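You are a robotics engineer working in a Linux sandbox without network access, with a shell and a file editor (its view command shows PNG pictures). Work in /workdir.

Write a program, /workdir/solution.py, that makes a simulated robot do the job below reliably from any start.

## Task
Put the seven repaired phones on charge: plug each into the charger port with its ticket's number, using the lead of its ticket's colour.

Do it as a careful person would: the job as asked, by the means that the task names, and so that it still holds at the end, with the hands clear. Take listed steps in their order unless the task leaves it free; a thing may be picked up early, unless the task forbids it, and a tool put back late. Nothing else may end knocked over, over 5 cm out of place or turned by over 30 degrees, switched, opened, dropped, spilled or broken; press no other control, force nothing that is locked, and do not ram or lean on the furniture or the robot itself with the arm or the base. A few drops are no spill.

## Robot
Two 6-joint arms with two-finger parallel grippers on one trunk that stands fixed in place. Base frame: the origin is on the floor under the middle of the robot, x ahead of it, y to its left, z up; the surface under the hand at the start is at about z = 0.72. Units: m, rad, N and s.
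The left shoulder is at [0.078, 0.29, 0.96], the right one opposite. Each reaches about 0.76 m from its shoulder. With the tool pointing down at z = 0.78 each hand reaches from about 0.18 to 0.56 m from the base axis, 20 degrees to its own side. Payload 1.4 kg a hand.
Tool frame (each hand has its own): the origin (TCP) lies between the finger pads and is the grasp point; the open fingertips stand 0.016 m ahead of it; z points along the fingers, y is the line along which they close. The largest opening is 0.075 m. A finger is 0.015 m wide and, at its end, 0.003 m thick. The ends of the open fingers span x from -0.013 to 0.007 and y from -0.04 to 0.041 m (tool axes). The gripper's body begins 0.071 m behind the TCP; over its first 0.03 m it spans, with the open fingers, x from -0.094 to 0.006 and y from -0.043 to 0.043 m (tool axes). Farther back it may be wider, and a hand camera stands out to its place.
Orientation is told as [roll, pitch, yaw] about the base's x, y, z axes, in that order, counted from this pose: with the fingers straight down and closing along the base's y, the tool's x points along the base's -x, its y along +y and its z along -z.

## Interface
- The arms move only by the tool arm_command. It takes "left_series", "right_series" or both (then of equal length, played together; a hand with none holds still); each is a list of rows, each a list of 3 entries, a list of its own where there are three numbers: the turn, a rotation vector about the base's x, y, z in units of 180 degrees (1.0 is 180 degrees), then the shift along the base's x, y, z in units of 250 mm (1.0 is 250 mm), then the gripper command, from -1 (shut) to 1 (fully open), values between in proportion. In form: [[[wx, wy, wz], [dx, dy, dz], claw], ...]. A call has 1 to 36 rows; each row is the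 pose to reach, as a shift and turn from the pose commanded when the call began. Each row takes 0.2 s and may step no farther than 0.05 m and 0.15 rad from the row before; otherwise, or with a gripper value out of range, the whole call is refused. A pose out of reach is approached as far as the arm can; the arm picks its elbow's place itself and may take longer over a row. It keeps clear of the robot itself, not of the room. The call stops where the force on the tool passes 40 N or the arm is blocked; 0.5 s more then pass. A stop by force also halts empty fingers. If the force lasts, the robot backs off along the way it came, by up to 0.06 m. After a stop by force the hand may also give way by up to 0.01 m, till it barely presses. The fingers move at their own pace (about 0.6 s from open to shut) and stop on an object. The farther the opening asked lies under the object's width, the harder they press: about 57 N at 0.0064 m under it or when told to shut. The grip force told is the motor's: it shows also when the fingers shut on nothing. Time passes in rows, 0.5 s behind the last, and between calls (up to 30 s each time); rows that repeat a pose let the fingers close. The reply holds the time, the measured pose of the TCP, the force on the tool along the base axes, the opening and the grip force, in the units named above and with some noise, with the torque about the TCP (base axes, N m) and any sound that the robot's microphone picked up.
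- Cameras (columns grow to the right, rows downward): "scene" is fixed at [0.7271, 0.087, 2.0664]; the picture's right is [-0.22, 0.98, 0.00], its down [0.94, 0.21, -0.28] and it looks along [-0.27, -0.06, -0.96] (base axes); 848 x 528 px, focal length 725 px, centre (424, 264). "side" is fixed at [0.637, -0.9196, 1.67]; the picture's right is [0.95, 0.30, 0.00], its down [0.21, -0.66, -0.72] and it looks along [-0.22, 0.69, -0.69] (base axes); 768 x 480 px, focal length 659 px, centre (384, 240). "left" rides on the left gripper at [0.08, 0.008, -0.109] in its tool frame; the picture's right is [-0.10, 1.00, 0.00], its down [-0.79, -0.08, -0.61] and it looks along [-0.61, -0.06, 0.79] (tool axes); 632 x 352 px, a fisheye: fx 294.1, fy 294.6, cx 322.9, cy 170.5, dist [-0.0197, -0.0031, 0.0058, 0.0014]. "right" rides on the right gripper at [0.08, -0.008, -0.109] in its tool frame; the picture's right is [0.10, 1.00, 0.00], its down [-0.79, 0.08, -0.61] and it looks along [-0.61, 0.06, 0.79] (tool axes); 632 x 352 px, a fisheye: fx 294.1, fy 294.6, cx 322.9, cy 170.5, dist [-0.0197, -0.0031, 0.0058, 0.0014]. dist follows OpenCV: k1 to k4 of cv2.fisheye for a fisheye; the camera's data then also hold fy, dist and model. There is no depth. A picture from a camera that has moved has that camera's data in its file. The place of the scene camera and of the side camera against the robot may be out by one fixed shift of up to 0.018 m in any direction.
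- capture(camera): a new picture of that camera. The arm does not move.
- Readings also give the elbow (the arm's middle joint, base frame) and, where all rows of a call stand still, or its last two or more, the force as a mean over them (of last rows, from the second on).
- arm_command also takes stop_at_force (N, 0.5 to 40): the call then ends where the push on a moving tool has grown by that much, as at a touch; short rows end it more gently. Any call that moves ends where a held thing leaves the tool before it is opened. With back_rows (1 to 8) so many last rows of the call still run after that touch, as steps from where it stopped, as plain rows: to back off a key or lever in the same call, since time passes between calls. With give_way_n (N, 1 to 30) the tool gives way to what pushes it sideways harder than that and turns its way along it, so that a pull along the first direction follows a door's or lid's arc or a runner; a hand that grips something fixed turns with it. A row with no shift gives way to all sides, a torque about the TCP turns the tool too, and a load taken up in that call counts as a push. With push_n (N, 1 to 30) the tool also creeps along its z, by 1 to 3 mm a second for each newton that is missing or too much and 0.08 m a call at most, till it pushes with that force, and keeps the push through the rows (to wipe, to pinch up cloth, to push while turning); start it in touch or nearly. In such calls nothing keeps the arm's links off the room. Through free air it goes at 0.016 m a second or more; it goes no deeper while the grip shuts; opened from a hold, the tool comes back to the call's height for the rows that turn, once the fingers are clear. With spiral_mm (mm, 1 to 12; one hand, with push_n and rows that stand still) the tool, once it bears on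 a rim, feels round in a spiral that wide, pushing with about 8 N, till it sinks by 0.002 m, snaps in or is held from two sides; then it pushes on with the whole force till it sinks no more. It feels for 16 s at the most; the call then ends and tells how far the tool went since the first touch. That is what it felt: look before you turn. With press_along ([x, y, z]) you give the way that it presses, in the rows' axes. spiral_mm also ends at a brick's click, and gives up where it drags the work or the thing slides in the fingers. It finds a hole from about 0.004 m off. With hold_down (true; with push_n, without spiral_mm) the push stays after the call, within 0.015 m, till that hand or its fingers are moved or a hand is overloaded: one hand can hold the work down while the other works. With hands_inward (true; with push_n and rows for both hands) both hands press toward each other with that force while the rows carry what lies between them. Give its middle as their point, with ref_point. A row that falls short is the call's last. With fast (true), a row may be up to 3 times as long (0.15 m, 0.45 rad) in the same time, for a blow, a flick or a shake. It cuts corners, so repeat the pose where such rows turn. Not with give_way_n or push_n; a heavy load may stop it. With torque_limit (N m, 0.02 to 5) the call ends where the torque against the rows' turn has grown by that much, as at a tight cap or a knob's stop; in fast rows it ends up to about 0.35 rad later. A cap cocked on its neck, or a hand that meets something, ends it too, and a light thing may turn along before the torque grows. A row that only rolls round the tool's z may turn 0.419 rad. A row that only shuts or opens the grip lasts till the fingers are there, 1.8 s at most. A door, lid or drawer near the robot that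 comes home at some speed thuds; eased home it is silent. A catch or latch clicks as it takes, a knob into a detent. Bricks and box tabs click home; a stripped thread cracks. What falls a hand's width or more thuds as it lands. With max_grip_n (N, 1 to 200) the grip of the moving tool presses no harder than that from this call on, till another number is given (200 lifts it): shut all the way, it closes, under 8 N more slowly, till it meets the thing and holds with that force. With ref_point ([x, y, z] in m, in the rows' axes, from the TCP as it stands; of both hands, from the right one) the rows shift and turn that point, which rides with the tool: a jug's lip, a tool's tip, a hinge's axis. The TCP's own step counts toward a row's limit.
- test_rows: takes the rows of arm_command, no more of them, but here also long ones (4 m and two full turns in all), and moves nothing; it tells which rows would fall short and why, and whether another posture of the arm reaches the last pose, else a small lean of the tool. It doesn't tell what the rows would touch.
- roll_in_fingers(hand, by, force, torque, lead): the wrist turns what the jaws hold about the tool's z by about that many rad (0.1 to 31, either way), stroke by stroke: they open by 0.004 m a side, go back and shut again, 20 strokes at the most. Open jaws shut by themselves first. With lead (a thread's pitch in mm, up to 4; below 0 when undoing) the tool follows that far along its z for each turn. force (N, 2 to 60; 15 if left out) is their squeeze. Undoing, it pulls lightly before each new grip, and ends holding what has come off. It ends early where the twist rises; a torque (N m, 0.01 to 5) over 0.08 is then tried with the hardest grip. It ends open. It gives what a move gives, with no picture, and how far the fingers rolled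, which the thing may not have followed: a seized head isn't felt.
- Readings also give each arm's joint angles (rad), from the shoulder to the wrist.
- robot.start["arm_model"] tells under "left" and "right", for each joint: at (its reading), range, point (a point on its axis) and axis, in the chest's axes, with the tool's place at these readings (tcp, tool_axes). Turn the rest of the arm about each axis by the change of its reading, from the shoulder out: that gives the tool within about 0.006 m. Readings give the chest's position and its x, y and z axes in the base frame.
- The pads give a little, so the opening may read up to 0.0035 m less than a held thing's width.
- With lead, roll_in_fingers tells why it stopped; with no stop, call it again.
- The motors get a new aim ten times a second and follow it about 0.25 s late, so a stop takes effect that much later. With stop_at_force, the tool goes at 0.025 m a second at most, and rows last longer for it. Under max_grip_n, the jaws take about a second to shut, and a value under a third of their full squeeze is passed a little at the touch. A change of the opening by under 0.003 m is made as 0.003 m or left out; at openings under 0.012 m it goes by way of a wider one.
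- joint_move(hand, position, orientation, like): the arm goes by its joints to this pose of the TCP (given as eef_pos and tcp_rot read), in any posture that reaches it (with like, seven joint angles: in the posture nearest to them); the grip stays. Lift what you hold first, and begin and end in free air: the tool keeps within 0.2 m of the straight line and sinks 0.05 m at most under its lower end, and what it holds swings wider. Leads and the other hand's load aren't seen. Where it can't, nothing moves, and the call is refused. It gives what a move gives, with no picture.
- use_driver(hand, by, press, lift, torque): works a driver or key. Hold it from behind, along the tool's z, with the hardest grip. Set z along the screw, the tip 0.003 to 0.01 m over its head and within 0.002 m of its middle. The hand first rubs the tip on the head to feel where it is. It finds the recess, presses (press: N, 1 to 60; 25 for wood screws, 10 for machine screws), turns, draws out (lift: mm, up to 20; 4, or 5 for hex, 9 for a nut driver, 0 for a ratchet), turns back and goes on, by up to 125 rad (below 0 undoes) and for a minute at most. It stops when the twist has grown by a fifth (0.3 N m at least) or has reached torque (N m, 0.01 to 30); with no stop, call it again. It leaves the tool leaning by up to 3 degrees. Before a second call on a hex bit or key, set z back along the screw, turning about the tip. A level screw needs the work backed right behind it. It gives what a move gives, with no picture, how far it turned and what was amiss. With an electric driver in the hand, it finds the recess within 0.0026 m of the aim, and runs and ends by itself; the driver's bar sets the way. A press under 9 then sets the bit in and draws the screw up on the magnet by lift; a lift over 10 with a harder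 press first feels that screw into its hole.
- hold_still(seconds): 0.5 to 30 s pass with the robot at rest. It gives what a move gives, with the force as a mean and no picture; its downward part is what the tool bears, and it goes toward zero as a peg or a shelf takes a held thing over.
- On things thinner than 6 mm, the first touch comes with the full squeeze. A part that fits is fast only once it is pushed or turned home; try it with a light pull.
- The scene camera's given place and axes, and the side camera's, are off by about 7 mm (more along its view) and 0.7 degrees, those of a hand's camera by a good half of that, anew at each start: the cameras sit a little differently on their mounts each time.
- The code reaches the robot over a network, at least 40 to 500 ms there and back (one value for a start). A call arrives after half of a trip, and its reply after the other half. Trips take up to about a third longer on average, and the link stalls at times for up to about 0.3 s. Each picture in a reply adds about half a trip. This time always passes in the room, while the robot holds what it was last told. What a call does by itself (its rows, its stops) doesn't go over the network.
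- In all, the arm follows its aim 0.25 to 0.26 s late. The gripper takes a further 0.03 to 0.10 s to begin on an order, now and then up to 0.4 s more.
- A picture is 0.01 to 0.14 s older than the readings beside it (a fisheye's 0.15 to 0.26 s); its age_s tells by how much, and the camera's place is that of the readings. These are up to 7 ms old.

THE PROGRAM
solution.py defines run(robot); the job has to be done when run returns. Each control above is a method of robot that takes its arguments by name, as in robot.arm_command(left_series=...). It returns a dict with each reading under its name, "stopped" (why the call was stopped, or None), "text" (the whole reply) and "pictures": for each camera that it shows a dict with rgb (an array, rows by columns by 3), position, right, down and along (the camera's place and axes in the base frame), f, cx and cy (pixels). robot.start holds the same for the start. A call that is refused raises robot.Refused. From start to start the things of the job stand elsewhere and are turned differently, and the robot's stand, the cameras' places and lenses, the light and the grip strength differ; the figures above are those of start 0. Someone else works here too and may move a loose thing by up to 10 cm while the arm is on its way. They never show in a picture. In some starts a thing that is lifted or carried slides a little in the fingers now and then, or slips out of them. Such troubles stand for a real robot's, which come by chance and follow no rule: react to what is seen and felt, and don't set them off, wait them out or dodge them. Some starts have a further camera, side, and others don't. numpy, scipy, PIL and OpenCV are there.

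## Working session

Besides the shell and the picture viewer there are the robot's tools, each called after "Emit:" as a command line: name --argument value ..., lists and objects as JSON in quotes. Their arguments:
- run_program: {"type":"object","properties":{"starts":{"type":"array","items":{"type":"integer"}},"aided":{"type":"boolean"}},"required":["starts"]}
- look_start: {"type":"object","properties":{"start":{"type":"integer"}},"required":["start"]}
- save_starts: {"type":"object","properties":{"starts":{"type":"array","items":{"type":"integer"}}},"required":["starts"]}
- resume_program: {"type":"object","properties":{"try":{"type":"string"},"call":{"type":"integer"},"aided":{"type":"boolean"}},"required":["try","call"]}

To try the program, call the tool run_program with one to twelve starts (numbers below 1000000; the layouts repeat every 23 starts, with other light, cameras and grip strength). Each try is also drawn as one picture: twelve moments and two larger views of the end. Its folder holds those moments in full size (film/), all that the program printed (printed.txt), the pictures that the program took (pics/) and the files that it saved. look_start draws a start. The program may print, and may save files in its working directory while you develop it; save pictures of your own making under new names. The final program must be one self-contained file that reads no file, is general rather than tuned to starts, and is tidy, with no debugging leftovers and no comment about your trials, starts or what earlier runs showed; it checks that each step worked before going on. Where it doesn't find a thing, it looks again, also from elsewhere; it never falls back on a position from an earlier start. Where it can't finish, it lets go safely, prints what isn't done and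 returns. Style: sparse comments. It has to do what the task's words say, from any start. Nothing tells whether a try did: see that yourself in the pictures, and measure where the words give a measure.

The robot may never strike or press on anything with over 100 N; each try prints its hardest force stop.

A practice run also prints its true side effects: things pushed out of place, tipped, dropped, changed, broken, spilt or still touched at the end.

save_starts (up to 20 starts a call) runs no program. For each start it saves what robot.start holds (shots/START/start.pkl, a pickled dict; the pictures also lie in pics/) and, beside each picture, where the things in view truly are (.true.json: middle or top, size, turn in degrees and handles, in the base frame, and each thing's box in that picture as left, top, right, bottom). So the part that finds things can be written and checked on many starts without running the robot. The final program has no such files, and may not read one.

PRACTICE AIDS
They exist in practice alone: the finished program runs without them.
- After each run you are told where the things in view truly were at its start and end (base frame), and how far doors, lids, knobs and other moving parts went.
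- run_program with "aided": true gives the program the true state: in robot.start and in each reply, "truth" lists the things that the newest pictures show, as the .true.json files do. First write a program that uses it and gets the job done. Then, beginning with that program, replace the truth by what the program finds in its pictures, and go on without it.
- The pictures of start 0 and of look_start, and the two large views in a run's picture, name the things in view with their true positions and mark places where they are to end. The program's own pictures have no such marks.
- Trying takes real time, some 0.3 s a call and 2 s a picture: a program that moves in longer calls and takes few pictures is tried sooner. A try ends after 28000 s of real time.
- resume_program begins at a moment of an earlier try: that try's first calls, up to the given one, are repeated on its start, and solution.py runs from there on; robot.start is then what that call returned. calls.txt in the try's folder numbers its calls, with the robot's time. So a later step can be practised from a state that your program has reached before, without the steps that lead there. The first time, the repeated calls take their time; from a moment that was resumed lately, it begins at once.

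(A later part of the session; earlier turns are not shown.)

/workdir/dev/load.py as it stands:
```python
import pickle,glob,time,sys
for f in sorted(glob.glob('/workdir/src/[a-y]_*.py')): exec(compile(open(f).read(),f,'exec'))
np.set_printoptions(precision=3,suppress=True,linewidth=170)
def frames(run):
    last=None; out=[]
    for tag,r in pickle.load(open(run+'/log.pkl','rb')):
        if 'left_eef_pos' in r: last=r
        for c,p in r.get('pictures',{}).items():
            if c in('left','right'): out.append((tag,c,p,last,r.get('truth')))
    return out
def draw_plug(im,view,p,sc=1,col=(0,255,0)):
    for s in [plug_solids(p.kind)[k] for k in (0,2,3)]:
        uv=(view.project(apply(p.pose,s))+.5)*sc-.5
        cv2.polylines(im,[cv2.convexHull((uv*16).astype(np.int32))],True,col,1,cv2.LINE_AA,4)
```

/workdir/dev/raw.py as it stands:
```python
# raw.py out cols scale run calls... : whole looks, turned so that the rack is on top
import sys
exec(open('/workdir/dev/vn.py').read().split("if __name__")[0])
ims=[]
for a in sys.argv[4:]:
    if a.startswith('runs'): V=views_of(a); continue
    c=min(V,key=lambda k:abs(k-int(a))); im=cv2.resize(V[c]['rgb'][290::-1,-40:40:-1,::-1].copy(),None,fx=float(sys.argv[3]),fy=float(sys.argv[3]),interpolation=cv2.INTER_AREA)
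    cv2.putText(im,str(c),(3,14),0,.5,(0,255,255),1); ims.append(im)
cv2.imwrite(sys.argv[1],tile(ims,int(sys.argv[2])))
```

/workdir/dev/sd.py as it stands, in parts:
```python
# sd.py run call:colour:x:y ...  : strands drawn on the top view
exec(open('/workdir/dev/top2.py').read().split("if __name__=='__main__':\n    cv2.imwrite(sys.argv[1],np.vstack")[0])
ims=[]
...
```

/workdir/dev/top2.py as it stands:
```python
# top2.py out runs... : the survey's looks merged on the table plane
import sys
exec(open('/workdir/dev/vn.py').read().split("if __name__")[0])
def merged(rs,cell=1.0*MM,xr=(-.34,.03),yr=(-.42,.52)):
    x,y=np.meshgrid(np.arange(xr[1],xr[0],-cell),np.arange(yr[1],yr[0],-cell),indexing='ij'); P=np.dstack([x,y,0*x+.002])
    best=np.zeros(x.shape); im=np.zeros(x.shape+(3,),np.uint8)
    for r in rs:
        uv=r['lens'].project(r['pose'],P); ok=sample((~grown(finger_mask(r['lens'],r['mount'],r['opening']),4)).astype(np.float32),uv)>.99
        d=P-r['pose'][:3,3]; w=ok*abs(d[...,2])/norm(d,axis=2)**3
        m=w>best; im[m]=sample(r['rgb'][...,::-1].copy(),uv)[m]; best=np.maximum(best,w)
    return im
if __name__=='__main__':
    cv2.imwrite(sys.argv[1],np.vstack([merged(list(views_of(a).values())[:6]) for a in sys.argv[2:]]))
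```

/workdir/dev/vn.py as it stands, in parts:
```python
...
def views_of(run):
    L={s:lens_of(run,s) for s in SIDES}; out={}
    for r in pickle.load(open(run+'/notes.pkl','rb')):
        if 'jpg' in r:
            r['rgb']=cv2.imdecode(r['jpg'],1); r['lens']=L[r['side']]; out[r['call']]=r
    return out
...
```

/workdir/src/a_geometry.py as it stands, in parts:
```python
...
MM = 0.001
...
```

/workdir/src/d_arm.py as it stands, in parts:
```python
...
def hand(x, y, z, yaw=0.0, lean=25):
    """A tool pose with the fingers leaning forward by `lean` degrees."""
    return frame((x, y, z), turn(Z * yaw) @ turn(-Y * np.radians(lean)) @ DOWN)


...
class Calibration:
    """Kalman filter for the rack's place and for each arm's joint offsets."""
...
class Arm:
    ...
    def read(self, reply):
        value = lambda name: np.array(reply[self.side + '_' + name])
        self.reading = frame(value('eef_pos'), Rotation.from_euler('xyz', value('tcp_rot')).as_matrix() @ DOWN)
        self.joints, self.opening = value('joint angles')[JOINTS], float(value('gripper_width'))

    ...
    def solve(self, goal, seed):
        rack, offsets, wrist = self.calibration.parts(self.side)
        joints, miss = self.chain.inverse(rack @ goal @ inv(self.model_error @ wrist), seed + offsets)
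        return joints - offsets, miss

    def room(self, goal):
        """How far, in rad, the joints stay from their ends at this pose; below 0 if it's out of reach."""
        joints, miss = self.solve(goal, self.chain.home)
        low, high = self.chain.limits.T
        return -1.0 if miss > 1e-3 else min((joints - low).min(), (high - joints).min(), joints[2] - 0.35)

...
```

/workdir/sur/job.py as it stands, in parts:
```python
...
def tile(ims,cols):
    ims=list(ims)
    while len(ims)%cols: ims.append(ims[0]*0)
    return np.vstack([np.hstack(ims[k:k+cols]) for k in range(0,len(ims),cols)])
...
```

```bash
cd /workdir; sed -n '/^46 ==/,/^61 ==/p' runs/017_start0/notes.txt | grep -v " look " | cut -c1-120; echo; sed -n '/^181 ==/,/^231 ==/p' runs/017_start1/notes.txt | grep -v " look " | cut -c1-120; echo;  sed -n '/^124 ==/,/^141 ==/p' runs/017_start3/notes.txt | grep -v " look " | cut -c1-120; python3 dev/vn.py v/a.png 2 4 170 130 runs/017_start0 48n 50n 52n 56n runs/017_start1 185n 188n 216n 222 runs/017_start3 128n 131n 145n 148n
```

```text
46 == move orange narrow right 25 False None True
48 plug orange wide [-97.1  71.6]mm -13.48 0.01291 0.9859 2
48 plug orange narrow [-137.5   70.7]mm -162.7 0.2099 1 2
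48 moved
48 == move orange narrow right 25 True [-75.   70.7]mm False
50 plug orange narrow [-137.3   70.5]mm -168.7 0.2042 0.9948 2
50 plug orange wide [-96.9  71.5]mm -12.88 0.01813 0.5887 2
52 close 0.2366 0.1483 1
52 moved
52 == move orange narrow right 25 False None True
54 plug orange wide [-96.8  71.5]mm -12.87 0.01296 1 2
54 plug orange narrow [-136.8   70.5]mm -163.8 0.2 0.9898 2
54 moved
54 == move orange narrow right 25 True [-75.   70.5]mm False
56 plug orange narrow [-135.1   70.4]mm 4.479 0.157 0.9923 2
56 plug orange wide [-112.6   73. ]mm -175.9 0.2513 0.9614 2
56 moved
56 == move orange narrow right 25 False None True
58 plug orange wide [-96.9  71.4]mm -12.96 0.01514 0.9997 2
58 plug orange narrow [-136.7   70.4]mm -162.8 0.1855 0.996 2
58 moved
61 == tug orange narrow left 12 False [-158.7   68.4]mm 0.024 13

181 == move green narrow left 25 False None True
183 plug green narrow [-104.9   21.4]mm -40.73 0.3477 1 1
185 close 0.3753 0.4348 0.9999
185 clutter [21.87  8.89]
187 down [ 0.78  9.51 -3.19 -2.2  -0.19  1.9 ]
188 width 0.006
189 held 2.428 2.308 [ 3.5 -3.   0. ]mm 0.3741 0.429 True
190 !! TROUBLE green narrow it sits badly in the fingers
193 put [-75.  175.7]mm wish [-75.   35.7]mm 0
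197 == move green narrow left 25 False None True
199 plug green wide [-55.7 451.7]mm 38.56 0.05905 1 2
199 plug green narrow [-70.  178.7]mm 8.276 0.116 0.9905 2
201 close 0.1053 0.2113 1
201 clutter [-4.2 -2.4]
202 down [-0.91  0.04 -3.36  0.44 -1.35 -1.06]
203 width 0.0122
204 held -0.9336 4.064 [0.1 0.  0. ]mm 0.2931 0.8655 True
205 !! TROUBLE green narrow it sits badly in the fingers
208 put [-75.  176.1]mm wish [-75.  176.1]mm 0
212 == move green narrow left 25 False None True
214 plug green wide [-55.8 451.7]mm 38.19 0.0617 1 2
214 plug green narrow [-73.7 175.7]mm 2.57 0.08254 1 2
216 close 0.09839 0.208 0.9924
216 clutter [-4.2 -2.4]
217 down [-2.14 -5.53 -3.84  2.95 -0.81 -1.26]
218 width 0.012
219 held -0.8335 6.221 [-0.2 -0.   0. ]mm 0.3047 0.8468 True
222 hold 0.012 [-0.6 -0.  -1. ]mm 0.2817 0.8597 pitch 13.3 0.123
222 !! TROUBLE green narrow it slid in the fingers
225 put [-105.   411.6]mm wish [-75.  401.6]mm 0
229 == move green narrow left 12 False [-75.  411.6]mm False
231 plug green narrow [-98.  415.1]mm 49.1 0.2383 0.9908 1
231 moved
231 == move green narrow left 25 False None True

124 == move white narrow left 25 False None True
126 plug white narrow [-70.5 -66.6]mm -46.73 0.04759 1 2
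128 close 0.2558 0.2973 0.9976
128 clutter [-4.2 -2.4]
129 down [ 1.43  2.47  5.69  0.13 -0.08 -0.98]
130 width 0.0108
131 held -0.644 1.522 [ 1.9 -2.   0. ]mm 0.3966 0.8056 True
132 !! TROUBLE white narrow it sits badly in the fingers
135 put [-75.  -44.5]mm wish [-75.  -44.5]mm 0
139 == move white narrow left 25 False None True
141 plug white narrow [-66.6 -45. ]mm -26.58 0.04546 0.9953 1
141 moved
141 == move white narrow left 25 False None TrueTraceback (most recent call last):
  File "/workdir/dev/vn.py", line 37, in <module>
    ims.append(crop(V[int(a.rstrip('n'))],sc,w,h,not a.endswith('n')))
                    ~^^^^^^^^^^^^^^^^^^^^
KeyError: 188
```

```bash
cd /workdir; sed -i "s/ims.append(crop(V\[int(a.rstrip('n'))\]/ims.append(crop(V[min(V,key=lambda k:abs(k-.1-int(a.rstrip('n'))))]/" dev/vn.py; python3 dev/vn.py v/a.png 2 4 170 130 runs/017_start0 48n 52n 56n runs/017_start1 183n 185n 189n 216n 222 runs/017_start3 126n 128n 131n 148n
```

```text
(no output)
```

View /workdir/v/a.png

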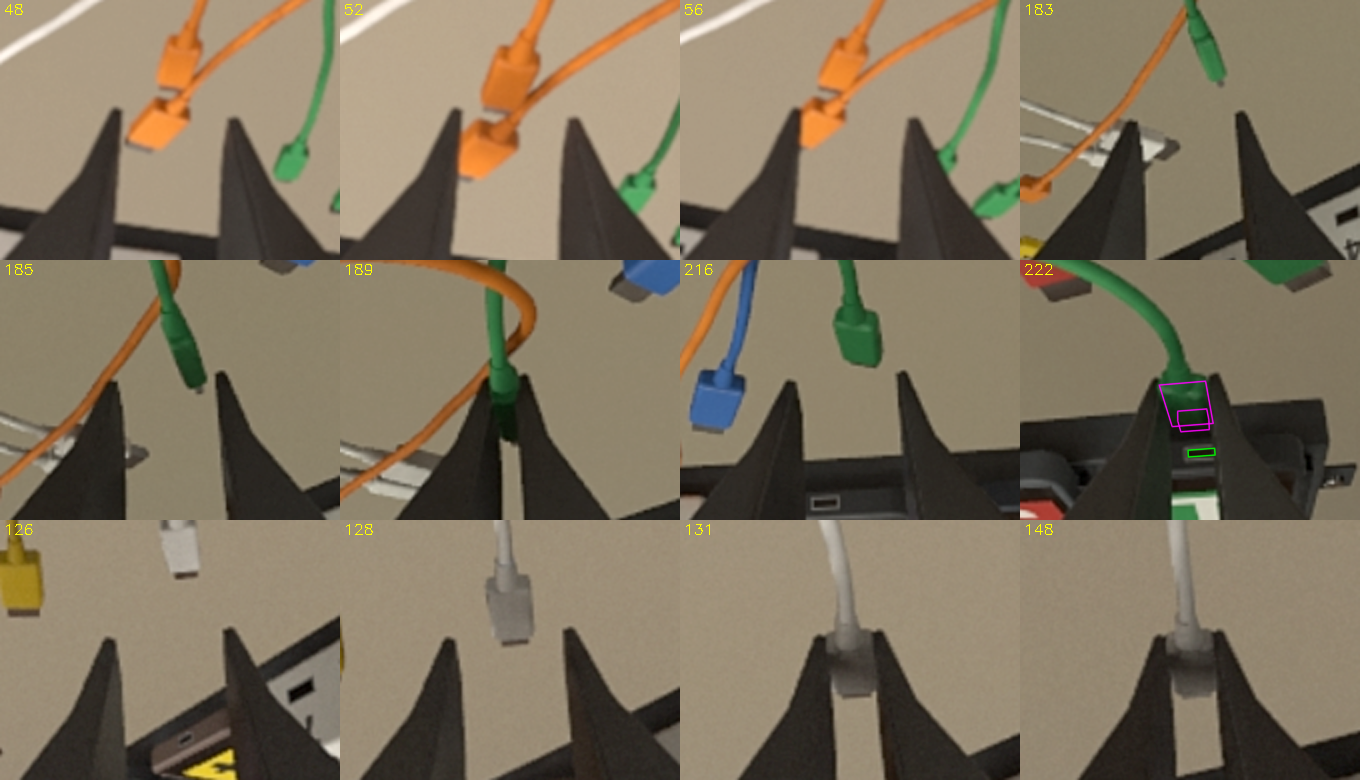

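```bash
cd /workdir; cat > dev/tr.py <<'E'
# truth of the wanted plug at each pick's last look before closing
import sys,pickle,re,numpy as np
lo,hi=0,1e9
for run in sys.argv[1:]:
    if not run.startswith('runs'): lo,hi=map(int,run.split('-')); continue
    L=pickle.load(open(run+'/notes.pkl','rb')); out=[]; cur=None
    for r in L:
        w=r['line'].split()
        if not lo<=r['call']<=hi: continue
        if w[1]=='==': cur=dict(n=r['call'],name='%s %s plug'%(w[4],w[3]),tag=w[3][0].upper()+w[4][0],x='') if w[2]=='move' else None; out+=[cur] if cur else []
        elif cur is None: continue
        elif r.get('truth') and 't' not in cur:
            t=[t for t in r['truth'] if t['name']==cur['name']]
            if t: t=t[0]; cur['t']='z%d-%d p%d'%(t['foot_top_z'][0]*1e3-719.5,t['foot_top_z'][1]*1e3-719.5,90-t['tilt'])
        elif w[1]=='close': cur['x']+=' m%.2f'%float(w[2])
        elif w[1]=='width': cur['x']+=' w%.1f'%(float(w[2])*1e3)
        elif w[1]=='!!': cur['x']+=' !'+w[-1]
        elif w[1]=='heard:' and 'snap' in r['line']: cur['x']+=' +'
    print(run,' | '.join('%d %s %s%s'%(c['n'],c['tag'],c.get('t',''),c['x']) for c in out if c['x'] and (c.get('t') not in('z0-7 p0','z0-8 p0','z0-6 p0') or '!' in c['x'])))
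E
python3 dev/tr.py 0-520 runs/017_start*
```

```text
runs/017_start0 48 On  m0.24 | 72 On  m0.04 w10.8 + | 94 Ow  m0.02 w15.0 | 108 Bn  m0.01 w10.8 | 125 Bw  m0.01 w14.7 | 141 Ww  !way | 143 Ww z0-10 p3 !way | 147 Ww z0-10 p3 !way | 151 Ww z0-10 p3 !way | 155 Ww z0-10 p3 !way | 164 Ww z0-10 p3 !way | 173 Ww z0-10 p3 !way | 209 Yn z0-7 p0 m0.02 !way | 223 Yn z0-7 p0 m0.02 !way | 254 Yw z0-8 p0 m0.13 !way | 268 Yw z0-8 p0 m0.13 !way | 289 Yw z0-12 p6 m0.15 w14.7 + | 308 Ow  m0.08 w14.7 !fingers | 335 Ow  m0.10 w14.7 !fingers | 356 Bn  m0.02 w10.8 + | 381 Bw  m0.02 w0.0 !alone | 389 Bw  m0.03 w0.0 !alone | 406 Bw  m0.03 w0.0 !alone | 425 Bw  m0.02 w0.0 !alone | 442 Bw  m0.03 w14.7 !fingers | 511 Bw  m0.07 w0.0 !alone
runs/017_start1 46 On  m0.02 w10.8 | 62 Ow  m0.02 w14.7 | 76 Bn  m0.01 w10.8 | 93 Bw  m0.02 w14.7 | 181 Gn z0-14 p0 m0.38 w6.0 !fingers | 197 Gn z0-16 p8 m0.11 w12.2 !fingers | 212 Gn z0-14 p8 m0.10 w12.0 !fingers | 231 Gn z0-13 p0 m0.17 w10.1 !fingers | 246 Gn z0-14 p0 m0.31 !way | 265 Gn z0-12 p0 m0.32 w6.0 !fingers | 281 Gn z0-12 p0 m0.29 w6.0 !fingers | 296 Gn z0-12 p0 m0.29 w6.0 !fingers | 311 Gn z0-12 p0 m0.29 w6.0 !fingers | 326 Gn z0-12 p0 m0.29 w6.0 !fingers | 341 Ww z0-8 p0 m0.09 !way | 361 Ww z3-18 p-5 m0.19 !way | 439 Wn z0-7 p0 m0.14 w10.8 !fingers | 458 Wn z0-10 p6 m0.08 w10.8 + | 478 Yw z0-8 p0 m0.11 !way
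runs/017_start2 46 On  m0.02 w10.7 + | 65 Ow  m0.02 w14.6 | 79 Bn  m0.01 w10.7 | 96 Bw  m0.01 w14.8 | 143 Gw z0-9 p-2 m0.26 w14.6 !way | 159 Gw z0-9 p1 m0.05 w14.6 | 256 Ww z7-17 p-2 m0.48 !way | 267 Ww z7-17 p-2 m0.39 !way | 280 Ww z7-17 p-2 m0.43 w15.0 | 295 Ww  !way | 297 Ww z0-10 p3 !way | 326 Yw z0-8 p0 m0.01 w14.6 !fingers | 342 Yw z0-10 p3 m0.02 w14.6 + | 359 Yn z0-7 p0 m0.01 !way | 375 Yn z0-7 p0 m0.01 !way | 396 Yn z0-8 p3 m0.02 w10.7 + | 417 Ow  m0.12 w14.6 !fingers | 444 Ow  m0.24 w15.1 !fingers | 488 Ow  m0.24 w15.0 !fingers | 505 Bn  m0.02 w10.9 +
runs/017_start3 46 On  m0.02 w10.8 + | 65 Ow  m0.04 w14.7 | 79 Bn  m0.02 w10.8 | 94 Bw  m0.02 w14.7 | 124 Wn z0-7 p0 m0.26 w10.8 !fingers | 141 Wn z0-7 p0 m0.15 w10.8 !fingers | 156 Wn z0-7 p1 m0.13 w10.6 !fingers | 171 Wn z0-7 p1 m0.13 w10.8 + | 243 Bn  m0.03 w10.8 + | 380 Gw z0-11 p5 m0.09 !way | 394 Gw z0-11 p5 m0.10 !way | 415 Gw z0-13 p8 m0.18 w15.9 | 437 Gw z-1-15 p12 m0.10 w14.7 | 455 Gn z0-10 p5 m0.07 w10.8 + | 473 Pw z0-8 p0 m0.02 w14.7 !fingers | 501 Pw z0-10 p3 m0.06 w14.7 +
runs/017_start4 46 On  m0.02 w10.8 + | 69 Ow  m0.04 w14.6 | 83 Bn  m0.01 w10.8 | 100 Bw  m0.01 w14.6 | 147 Wn z0-7 p0 m0.08 !way | 166 Wn z0-9 p4 m0.17 w10.8 + | 252 Yn z0-13 p5 m0.31 | 258 Yn  !way | 259 Yn z0-13 p5 !way | 269 Yn z0-12 p5 m0.11 w10.8 + | 288 Yw z0-13 p5 m0.04 !way | 303 Yw z0-13 p5 m0.04 !way | 319 Yw z1-13 p3 m0.02 w14.9 + | 339 Ow  m0.01 w14.6 + | 363 Bn  m0.10 !way | 399 Bn  m0.28 !way | 422 Bn  m0.11 w10.8 !fingers | 450 Bn  m0.02 w10.8 !fingers | 492 Pn z0-7 p0 m0.02 w10.8 !fingers | 513 Pn z0-12 p10 m0.10 w10.8
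runs/017_start7 46 On  m0.02 w10.5 + | 68 Ow  m0.05 w14.8 | 147 Bn  m0.02 w10.5 | 163 Bw  m0.02 w14.8 | 195 Ww z0-11 p5 m0.08 w14.8 | 230 Wn z-1-16 p16 m0.15 w10.9 !fingers | 260 Wn z-1-16 p18 m0.14 w10.9 !fingers | 286 Wn z-1-16 p18 m0.17 w10.9 !fingers | 314 Wn z-1-16 p17 m0.15 w10.5 !fingers | 333 Wn z-1-17 p19 m0.16 w10.9 !fingers | 355 Yw z0-8 p0 m0.13 !way | 376 Yw z0-10 p3 m0.14 w14.8 + | 435 Bn  m0.02 w10.9 + | 454 Bw  m0.03 w14.8 + | 475 Pw z0-9 p-2 m0.05 !way | 489 Pw z0-10 p-3 m0.04 !way | 510 Pw z0-17 p0 m0.12 w7.0 !fingers
```

```bash
cd /workdir; python3 dev/raw.py v/a.png 3 0.8 runs/017_start7 179 188 194 204 211 222 229 260 runs/017_start1 159 168 175 199 runs/017_start2 141 143 159; grep -E " (hold|held|close|try|push|touch) " runs/017_start7/notes.txt | awk '$1>228 && $1<340' | cut -c1-110
```

```text
234 close 0.1474 0.1982 1
237 held -1.297 0.4232 [1.1 0.5 0. ]mm 0.2414 0.8006 True
240 hold 0.0105 [0.1 0.  0.2]mm 0.3196 0.7711 pitch 9.553 0.2258
242 touch [ 3.2 -0.5  2.6]mm
243 try [3.2 0.  1.1]mm [5.1 0.3 2.2]mm [ 0.   1.  -1.1]mm
244 push 15 [4.9 0.3 2.2]mm
245 try [3.2 0.  1.1]mm [ 4.7 -0.1  1.9]mm [ 0.   0.8 -1.9]mm
246 push 15 [4.8 0.2 2. ]mm
247 try [3.2 0.  1.1]mm [5.2 0.2 2.4]mm [ 0.   0.7 -2.5]mm
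248 push 15 [5.2 0.2 2.1]mm
249 push 18 [5.4 0.4 2.1]mm
250 push 21 [5.7 0.  2.4]mm
264 close 0.1396 0.2259 0.9983
267 held -0.7853 1.433 [0.6 0.4 0. ]mm 0.2118 0.7997 True
270 hold 0.0105 [-0.2  0.  -0.3]mm 0.3349 0.7693 pitch 9.108 0.254
272 touch [3.6 0.  2.5]mm
273 try [3.6 0.  1.3]mm [6.4 0.4 2.3]mm [ 0.   0.8 -1.5]mm
274 push 15 [6.2 0.3 2.5]mm
275 push 18 [6.5 0.6 2.2]mm
276 push 21 [6.9 0.4 2.3]mm
290 close 0.1682 0.227 0.998
293 held -0.4716 1.654 [1.1 0.7 0. ]mm 0.2463 0.7991 True
296 hold 0.0105 [ 1.5 -0.   2.4]mm 0.2796 0.6323 pitch 9.016 0.2362
298 touch [ 5.5 -0.4  3.1]mm
299 try [4. 0. 2.]mm [7.7 0.3 4.8]mm [ 0.   0.7 -1.7]mm
300 push 15 [7.5 0.1 4.8]mm
301 try [4. 0. 2.]mm [ 7.7 -0.2  4.5]mm [ 0.   0.6 -3.7]mm
302 push 15 [ 7.6 -0.1  4.5]mm
303 push 18 [8.  0.3 4.5]mm
304 push 21 [8.1 0.4 4.5]mm
318 close 0.1486 0.2116 0.9956
321 held -0.2443 4.268 [-0.4 -0.2  0. ]mm 0.313 0.778 True
324 hold 0.0105 [-2.2  0.  -3.5]mm 0.5441 0.8484 pitch 16.53 0.3579
337 close 0.1608 0.229 0.998
```

View /workdir/v/a.png

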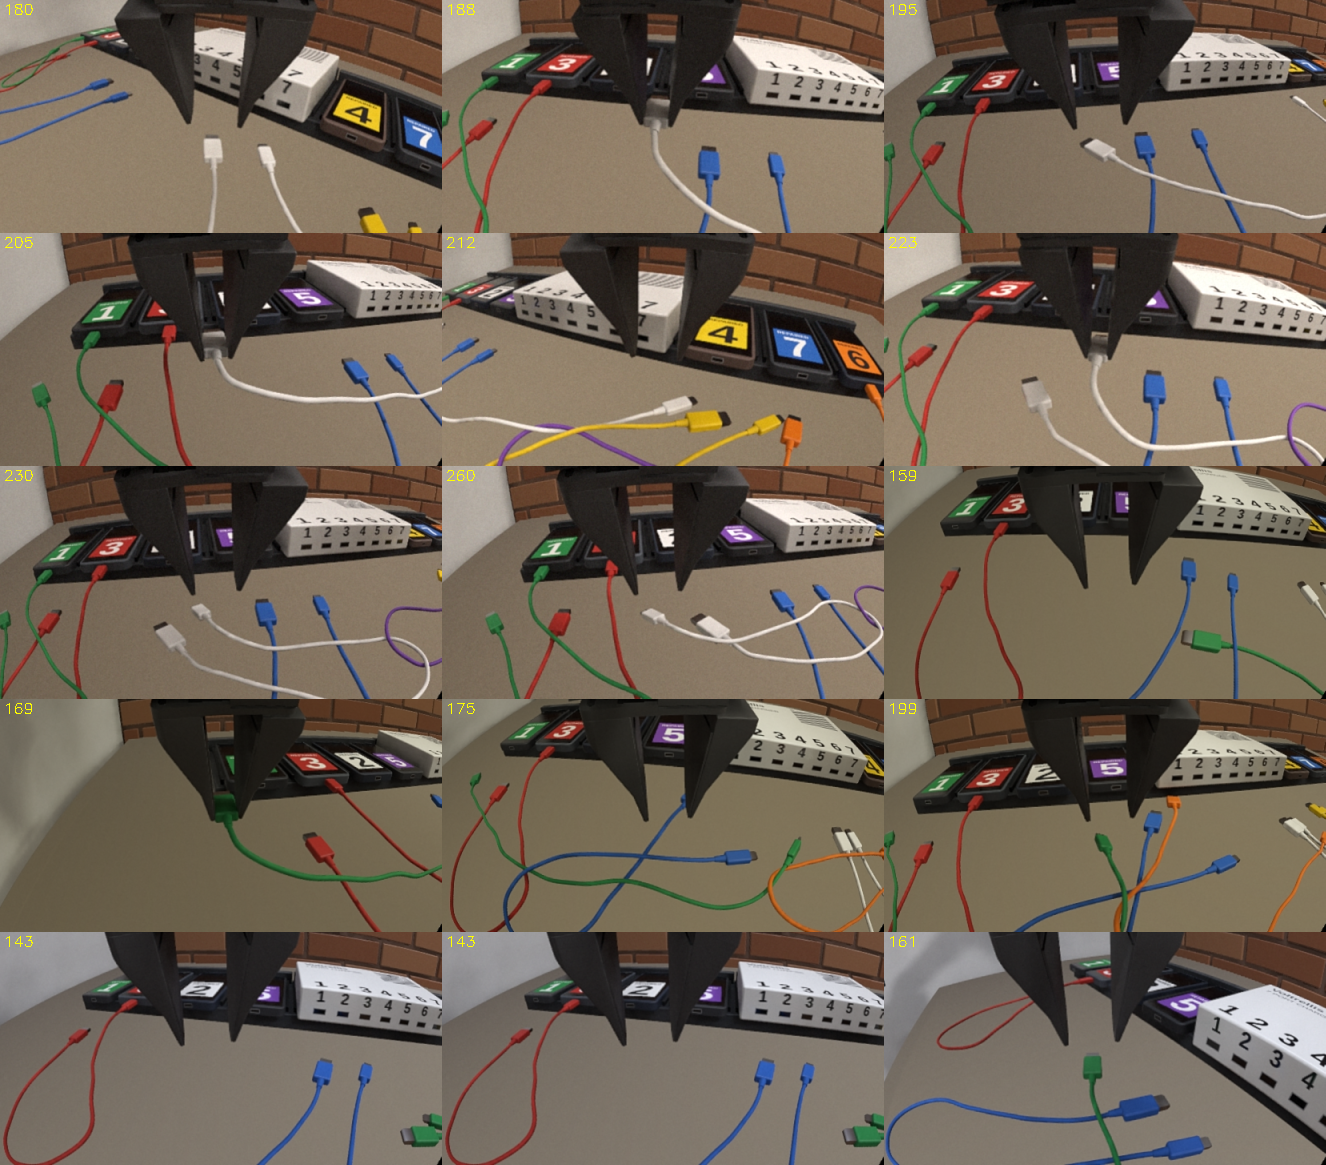

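```bash
cd /workdir; python3 - <<'E'
import sys
sys.argv=['x']
exec(open('/workdir/dev/top2.py').read().split("if __name__=='__main__':\n    cv2.imwrite(sys.argv[1],np.vstack")[0])
ims=[]
for s in (0,1,2,3,4,7):
    V=views_of('/workdir/runs/017_start%d'%s); im=merged(list(V.values())[:6],1.25*MM,(-.38,.02),(-.44,.5)); cv2.putText(im,str(s),(5,20),0,.7,(0,255,255),2); ims.append(im)
cv2.imwrite('/workdir/v/a.png',tile(ims,2))
E
```

```text
(no output)
```

View /workdir/v/a.png

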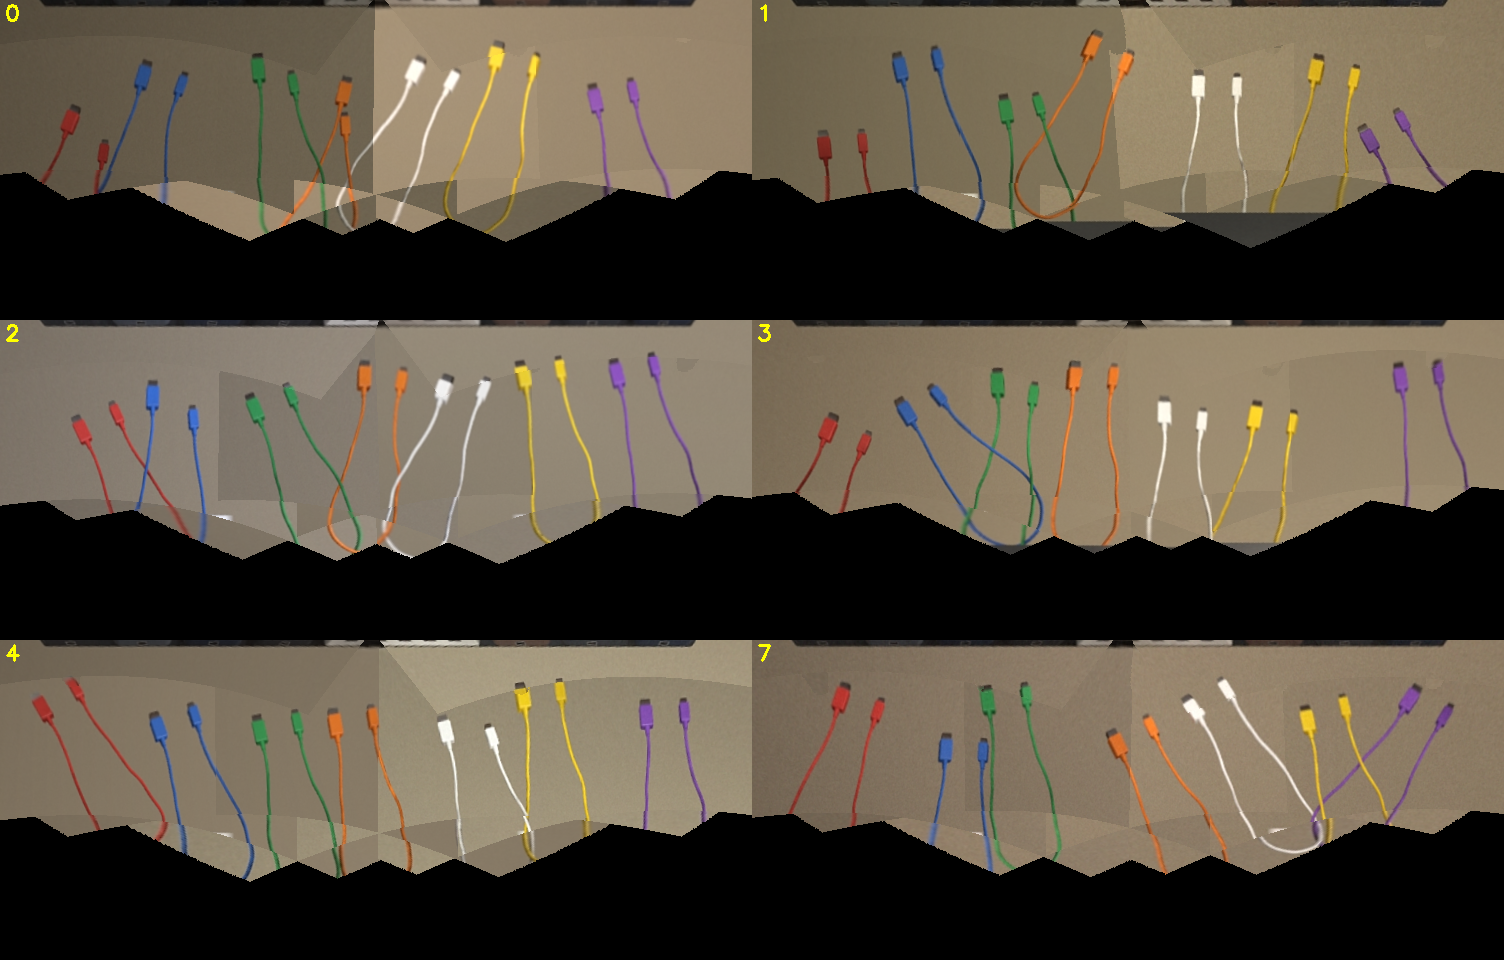

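```bash
cd /workdir; cat > /tmp/t.py <<'E'
exec(open('/workdir/dev/load.py').read())
S=pickle.load(open('/workdir/shots/0/start.pkl','rb'))
class R: start=S
cal=Calibration(); cal.state[:2]=0
A=Arm(R,'left',cal); c=A.chain
print('limits',c.limits.T,'home',c.home,'points',c.points,'axes',c.axes,'tool',c.tool,sep='\n')
print('right limits',Arm(R,'right',cal).chain.limits.T)
for lean in (25,50,70,90,110):
    print('lean',lean)
    for z in (.3,.4,.5,.55):
        print('  z',z,' | '.join(' '.join('%4.1f'%A.room(hand(x,y,z,lean=lean)) for y in (-.2,0,.2,.45)) for x in (.25,.32,.4,.48)))
for p in (hand(.4,.3,.02),hand(.4,0,.02),hand(.4,-.2,.02),hand(.3,.3,.02),hand(.4,.1,.5,lean=70),hand(.4,.3,.5,lean=90),hand(.26,.4,.26,lean=10)): print(A.solve(p,c.home))
E
python3 /tmp/t.py
```

```text
limits
[[-2.583 -1.536  0.035 -1.536  0.035 -2.059]
 [ 3.019  2.059  3.054  1.536  3.107  2.059]]
home
[0.497 0.195 1.648 1.294 1.575 0.495]
points
[[0.06  0.3   0.919]
 [0.077 0.29  0.96 ]
 [0.122 0.266 1.219]
 [0.344 0.146 1.211]
 [0.379 0.127 1.137]
 [0.345 0.146 1.102]]
axes
[[ 0.     0.    -1.   ]
 [ 0.477  0.879  0.   ]
 [ 0.477  0.879  0.   ]
 [ 0.477  0.879  0.   ]
 [ 0.879 -0.477  0.004]
 [-0.005 -0.002  1.   ]]
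tool
[[-1.     0.002  0.005  0.301]
 [ 0.002  1.     0.002  0.146]
 [-0.005  0.002 -1.     0.97 ]
 [ 0.     0.     0.     1.   ]]
right limits [[-2.583 -1.536  0.035 -1.536  0.035 -2.059]
 [ 3.019  2.059  3.054  1.536  3.107  2.059]]
lean 25
  z 0.3 -1.0  0.2  0.4  0.4 | -1.0  0.3  0.5  0.4 | -1.0  0.2  0.5  0.5 | -1.0 -1.0  0.4  0.4
  z 0.4 -1.0 -0.3 -0.0 -0.0 | -1.0 -1.0  0.1  0.0 | -1.0 -1.0  0.0 -0.0 | -1.0 -1.0 -1.0 -1.0
  z 0.5 -1.0 -1.0 -1.0 -1.0 | -1.0 -1.0 -1.0 -1.0 | -1.0 -1.0 -1.0 -1.0 | -1.0 -1.0 -1.0 -1.0
  z 0.55 -1.0 -1.0 -1.0 -1.0 | -1.0 -1.0 -1.0 -1.0 | -1.0 -1.0 -1.0 -1.0 | -1.0 -1.0 -1.0 -1.0
lean 50
  z 0.3 -1.0  0.5  0.6  0.6 | -1.0  0.7  0.8  0.9 | -1.0  0.8  1.0  1.0 | -1.0  0.8  1.1  1.1
  z 0.4 -1.0  0.1  0.3  0.3 | -1.0  0.3  0.5  0.5 | -1.0  0.4  0.7  0.6 | -1.0  0.1  0.7  0.7
  z 0.5 -1.0 -1.0 -0.1 -0.2 | -1.0 -1.0  0.1  0.1 | -1.0 -1.0  0.2  0.1 | -1.0 -1.0 -1.0 -1.0
  z 0.55 -1.0 -1.0 -0.4 -1.0 | -1.0 -1.0 -0.3 -1.0 | -1.0 -1.0 -1.0 -1.0 | -1.0 -1.0 -1.0 -1.0
lean 70
  z 0.3 -1.0  0.3  0.5  0.4 |  0.3  0.5  0.5  0.6 |  0.2  0.6  0.6  0.7 | -1.0  0.8  0.8  0.9
  z 0.4 -1.0  0.3  0.5  0.4 | -1.0  0.5  0.8  0.7 | -1.0  0.6  1.0  0.9 | -1.0  0.8  1.2  1.1
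  z 0.5 -1.0 -0.1  0.3  0.2 | -1.0  0.4  0.7  0.6 | -1.0  0.6  0.8  0.8 | -1.0  0.2  0.9  0.9
  z 0.55 -1.0 -1.0  0.1 -0.0 | -1.0 -1.0  0.5  0.4 | -1.0 -1.0  0.6  0.6 | -1.0 -1.0  0.6  0.5
lean 90
  z 0.3  0.0  0.0  0.1  0.1 |  0.1  0.3  0.1  0.2 |  0.3  0.5  0.3  0.3 |  0.4  0.7  0.5  0.6
  z 0.4  0.0  0.0  0.2  0.1 |  0.1  0.3  0.5  0.5 |  0.3  0.5  0.6  0.7 |  0.2  0.7  0.8  0.8
  z 0.5 -0.5  0.0  0.2  0.1 |  0.1  0.3  0.7  0.5 | -1.0  0.5  1.0  0.8 | -1.0  0.7  1.2  1.0
  z 0.55 -1.0  0.0  0.2  0.1 | -1.0  0.3  0.7  0.5 | -1.0  0.5  1.0  0.8 | -1.0  0.7  1.2  1.0
lean 110
  z 0.3 -0.7 -1.3 -1.9 -1.7 | -0.4 -0.8 -0.8 -0.8 | -0.1 -0.4 -0.4 -0.5 |  0.2 -0.2 -0.3 -0.3
  z 0.4 -0.4 -0.9 -0.3 -0.8 | -0.1 -0.4  0.1  0.1 |  0.2 -0.0  0.3  0.2 |  0.5  0.2  0.3  0.3
  z 0.5 -0.1 -0.5  0.2 -0.2 |  0.2  0.1  0.5  0.6 |  0.4  0.4  0.6  0.7 | -1.0  0.6  0.8  0.7
  z 0.55 -1.0 -0.3  0.4  0.1 |  0.2  0.3  0.7  0.6 | -1.0  0.6  0.8  0.9 | -1.0  0.7  1.0  0.9
(array([-0.   ,  0.5  ,  2.333, -0.13 ,  1.571,  0.001]), np.float64(1.1425775880270113e-08))
(array([0.77 , 0.819, 1.682, 0.315, 1.871, 0.721]), np.float64(2.0005301458953744e-07))
(array([1.016, 1.568, 0.165, 1.165, 1.94 , 0.972]), np.float64(0.04113950816337239))
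(array([-0.   ,  0.278,  2.758, -0.333,  1.571,  0.001]), np.float64(3.879851037144345e-06))
(array([ 0.789, -0.08 ,  1.355,  0.77 ,  2.302,  0.331]), np.float64(1.1090599346221517e-08))
(array([-0.   , -0.633,  2.076,  0.125,  1.571,  0.001]), np.float64(1.4330095039613203e-07))
(array([-0.436, -0.18 ,  1.971,  1.19 ,  1.496, -0.429]), np.float64(7.707323236972543e-07))
```

```bash
cd /workdir; ls; wc -l src/*.py dev/*.py; ps aux | grep python | head; ls runs | tail -20
```

```text
__pycache__
dev
pics
runs
shots
solution.py
src
src_v1
start0
sur
v
   209 src/a_geometry.py
   103 src/b_rack.py
   233 src/c_view.py
   186 src/d_arm.py
   266 src/e_plan.py
    69 src/f_insert.py
   459 src/g_job.py
    13 src/z_main.py
     1 dev/am0.py
    31 dev/ba0.py
    28 dev/ba1.py
    38 dev/base0.py
    23 dev/base1.py
    23 dev/c1.py
    14 dev/d1.py
    33 dev/em0.py
    16 dev/em1.py
     8 dev/f1.py
    42 dev/f2.py
     9 dev/fing.py
    36 dev/geo.py
    19 dev/kin.py
    14 dev/load.py
    41 dev/lock0.py
    16 dev/mont.py
    15 dev/o1.py
    24 dev/p1.py
    10 dev/p2.py
    17 dev/p3.py
    11 dev/p4.py
    11 dev/q1.py
     9 dev/raw.py
    17 dev/reach.py
     8 dev/s1.py
    11 dev/sd.py
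    21 dev/sm.py
    16 dev/st.py
    19 dev/t1.py
    29 dev/t2.py
    11 dev/t3.py
     9 dev/t4.py
    24 dev/tail.py
    13 dev/top.py
    13 dev/top2.py
    19 dev/tr.py
   114 dev/trk.py
    38 dev/vn.py
    26 dev/x1.py
    17 dev/x2.py
    21 dev/x3.py
    16 dev/zoom.py
  2469 total
agent     5781  0.0  0.0   4320  2648 ?        S    06:37   0:00 grep python
011_start5
011_start6
011_start7
011_start8
011_start9
012_start0
012_start10
012_start5
013_start0
014_start0
015_start0
015_start10
015_start5
016_start0
017_start0
017_start1
017_start2
017_start3
017_start4
017_start7
```

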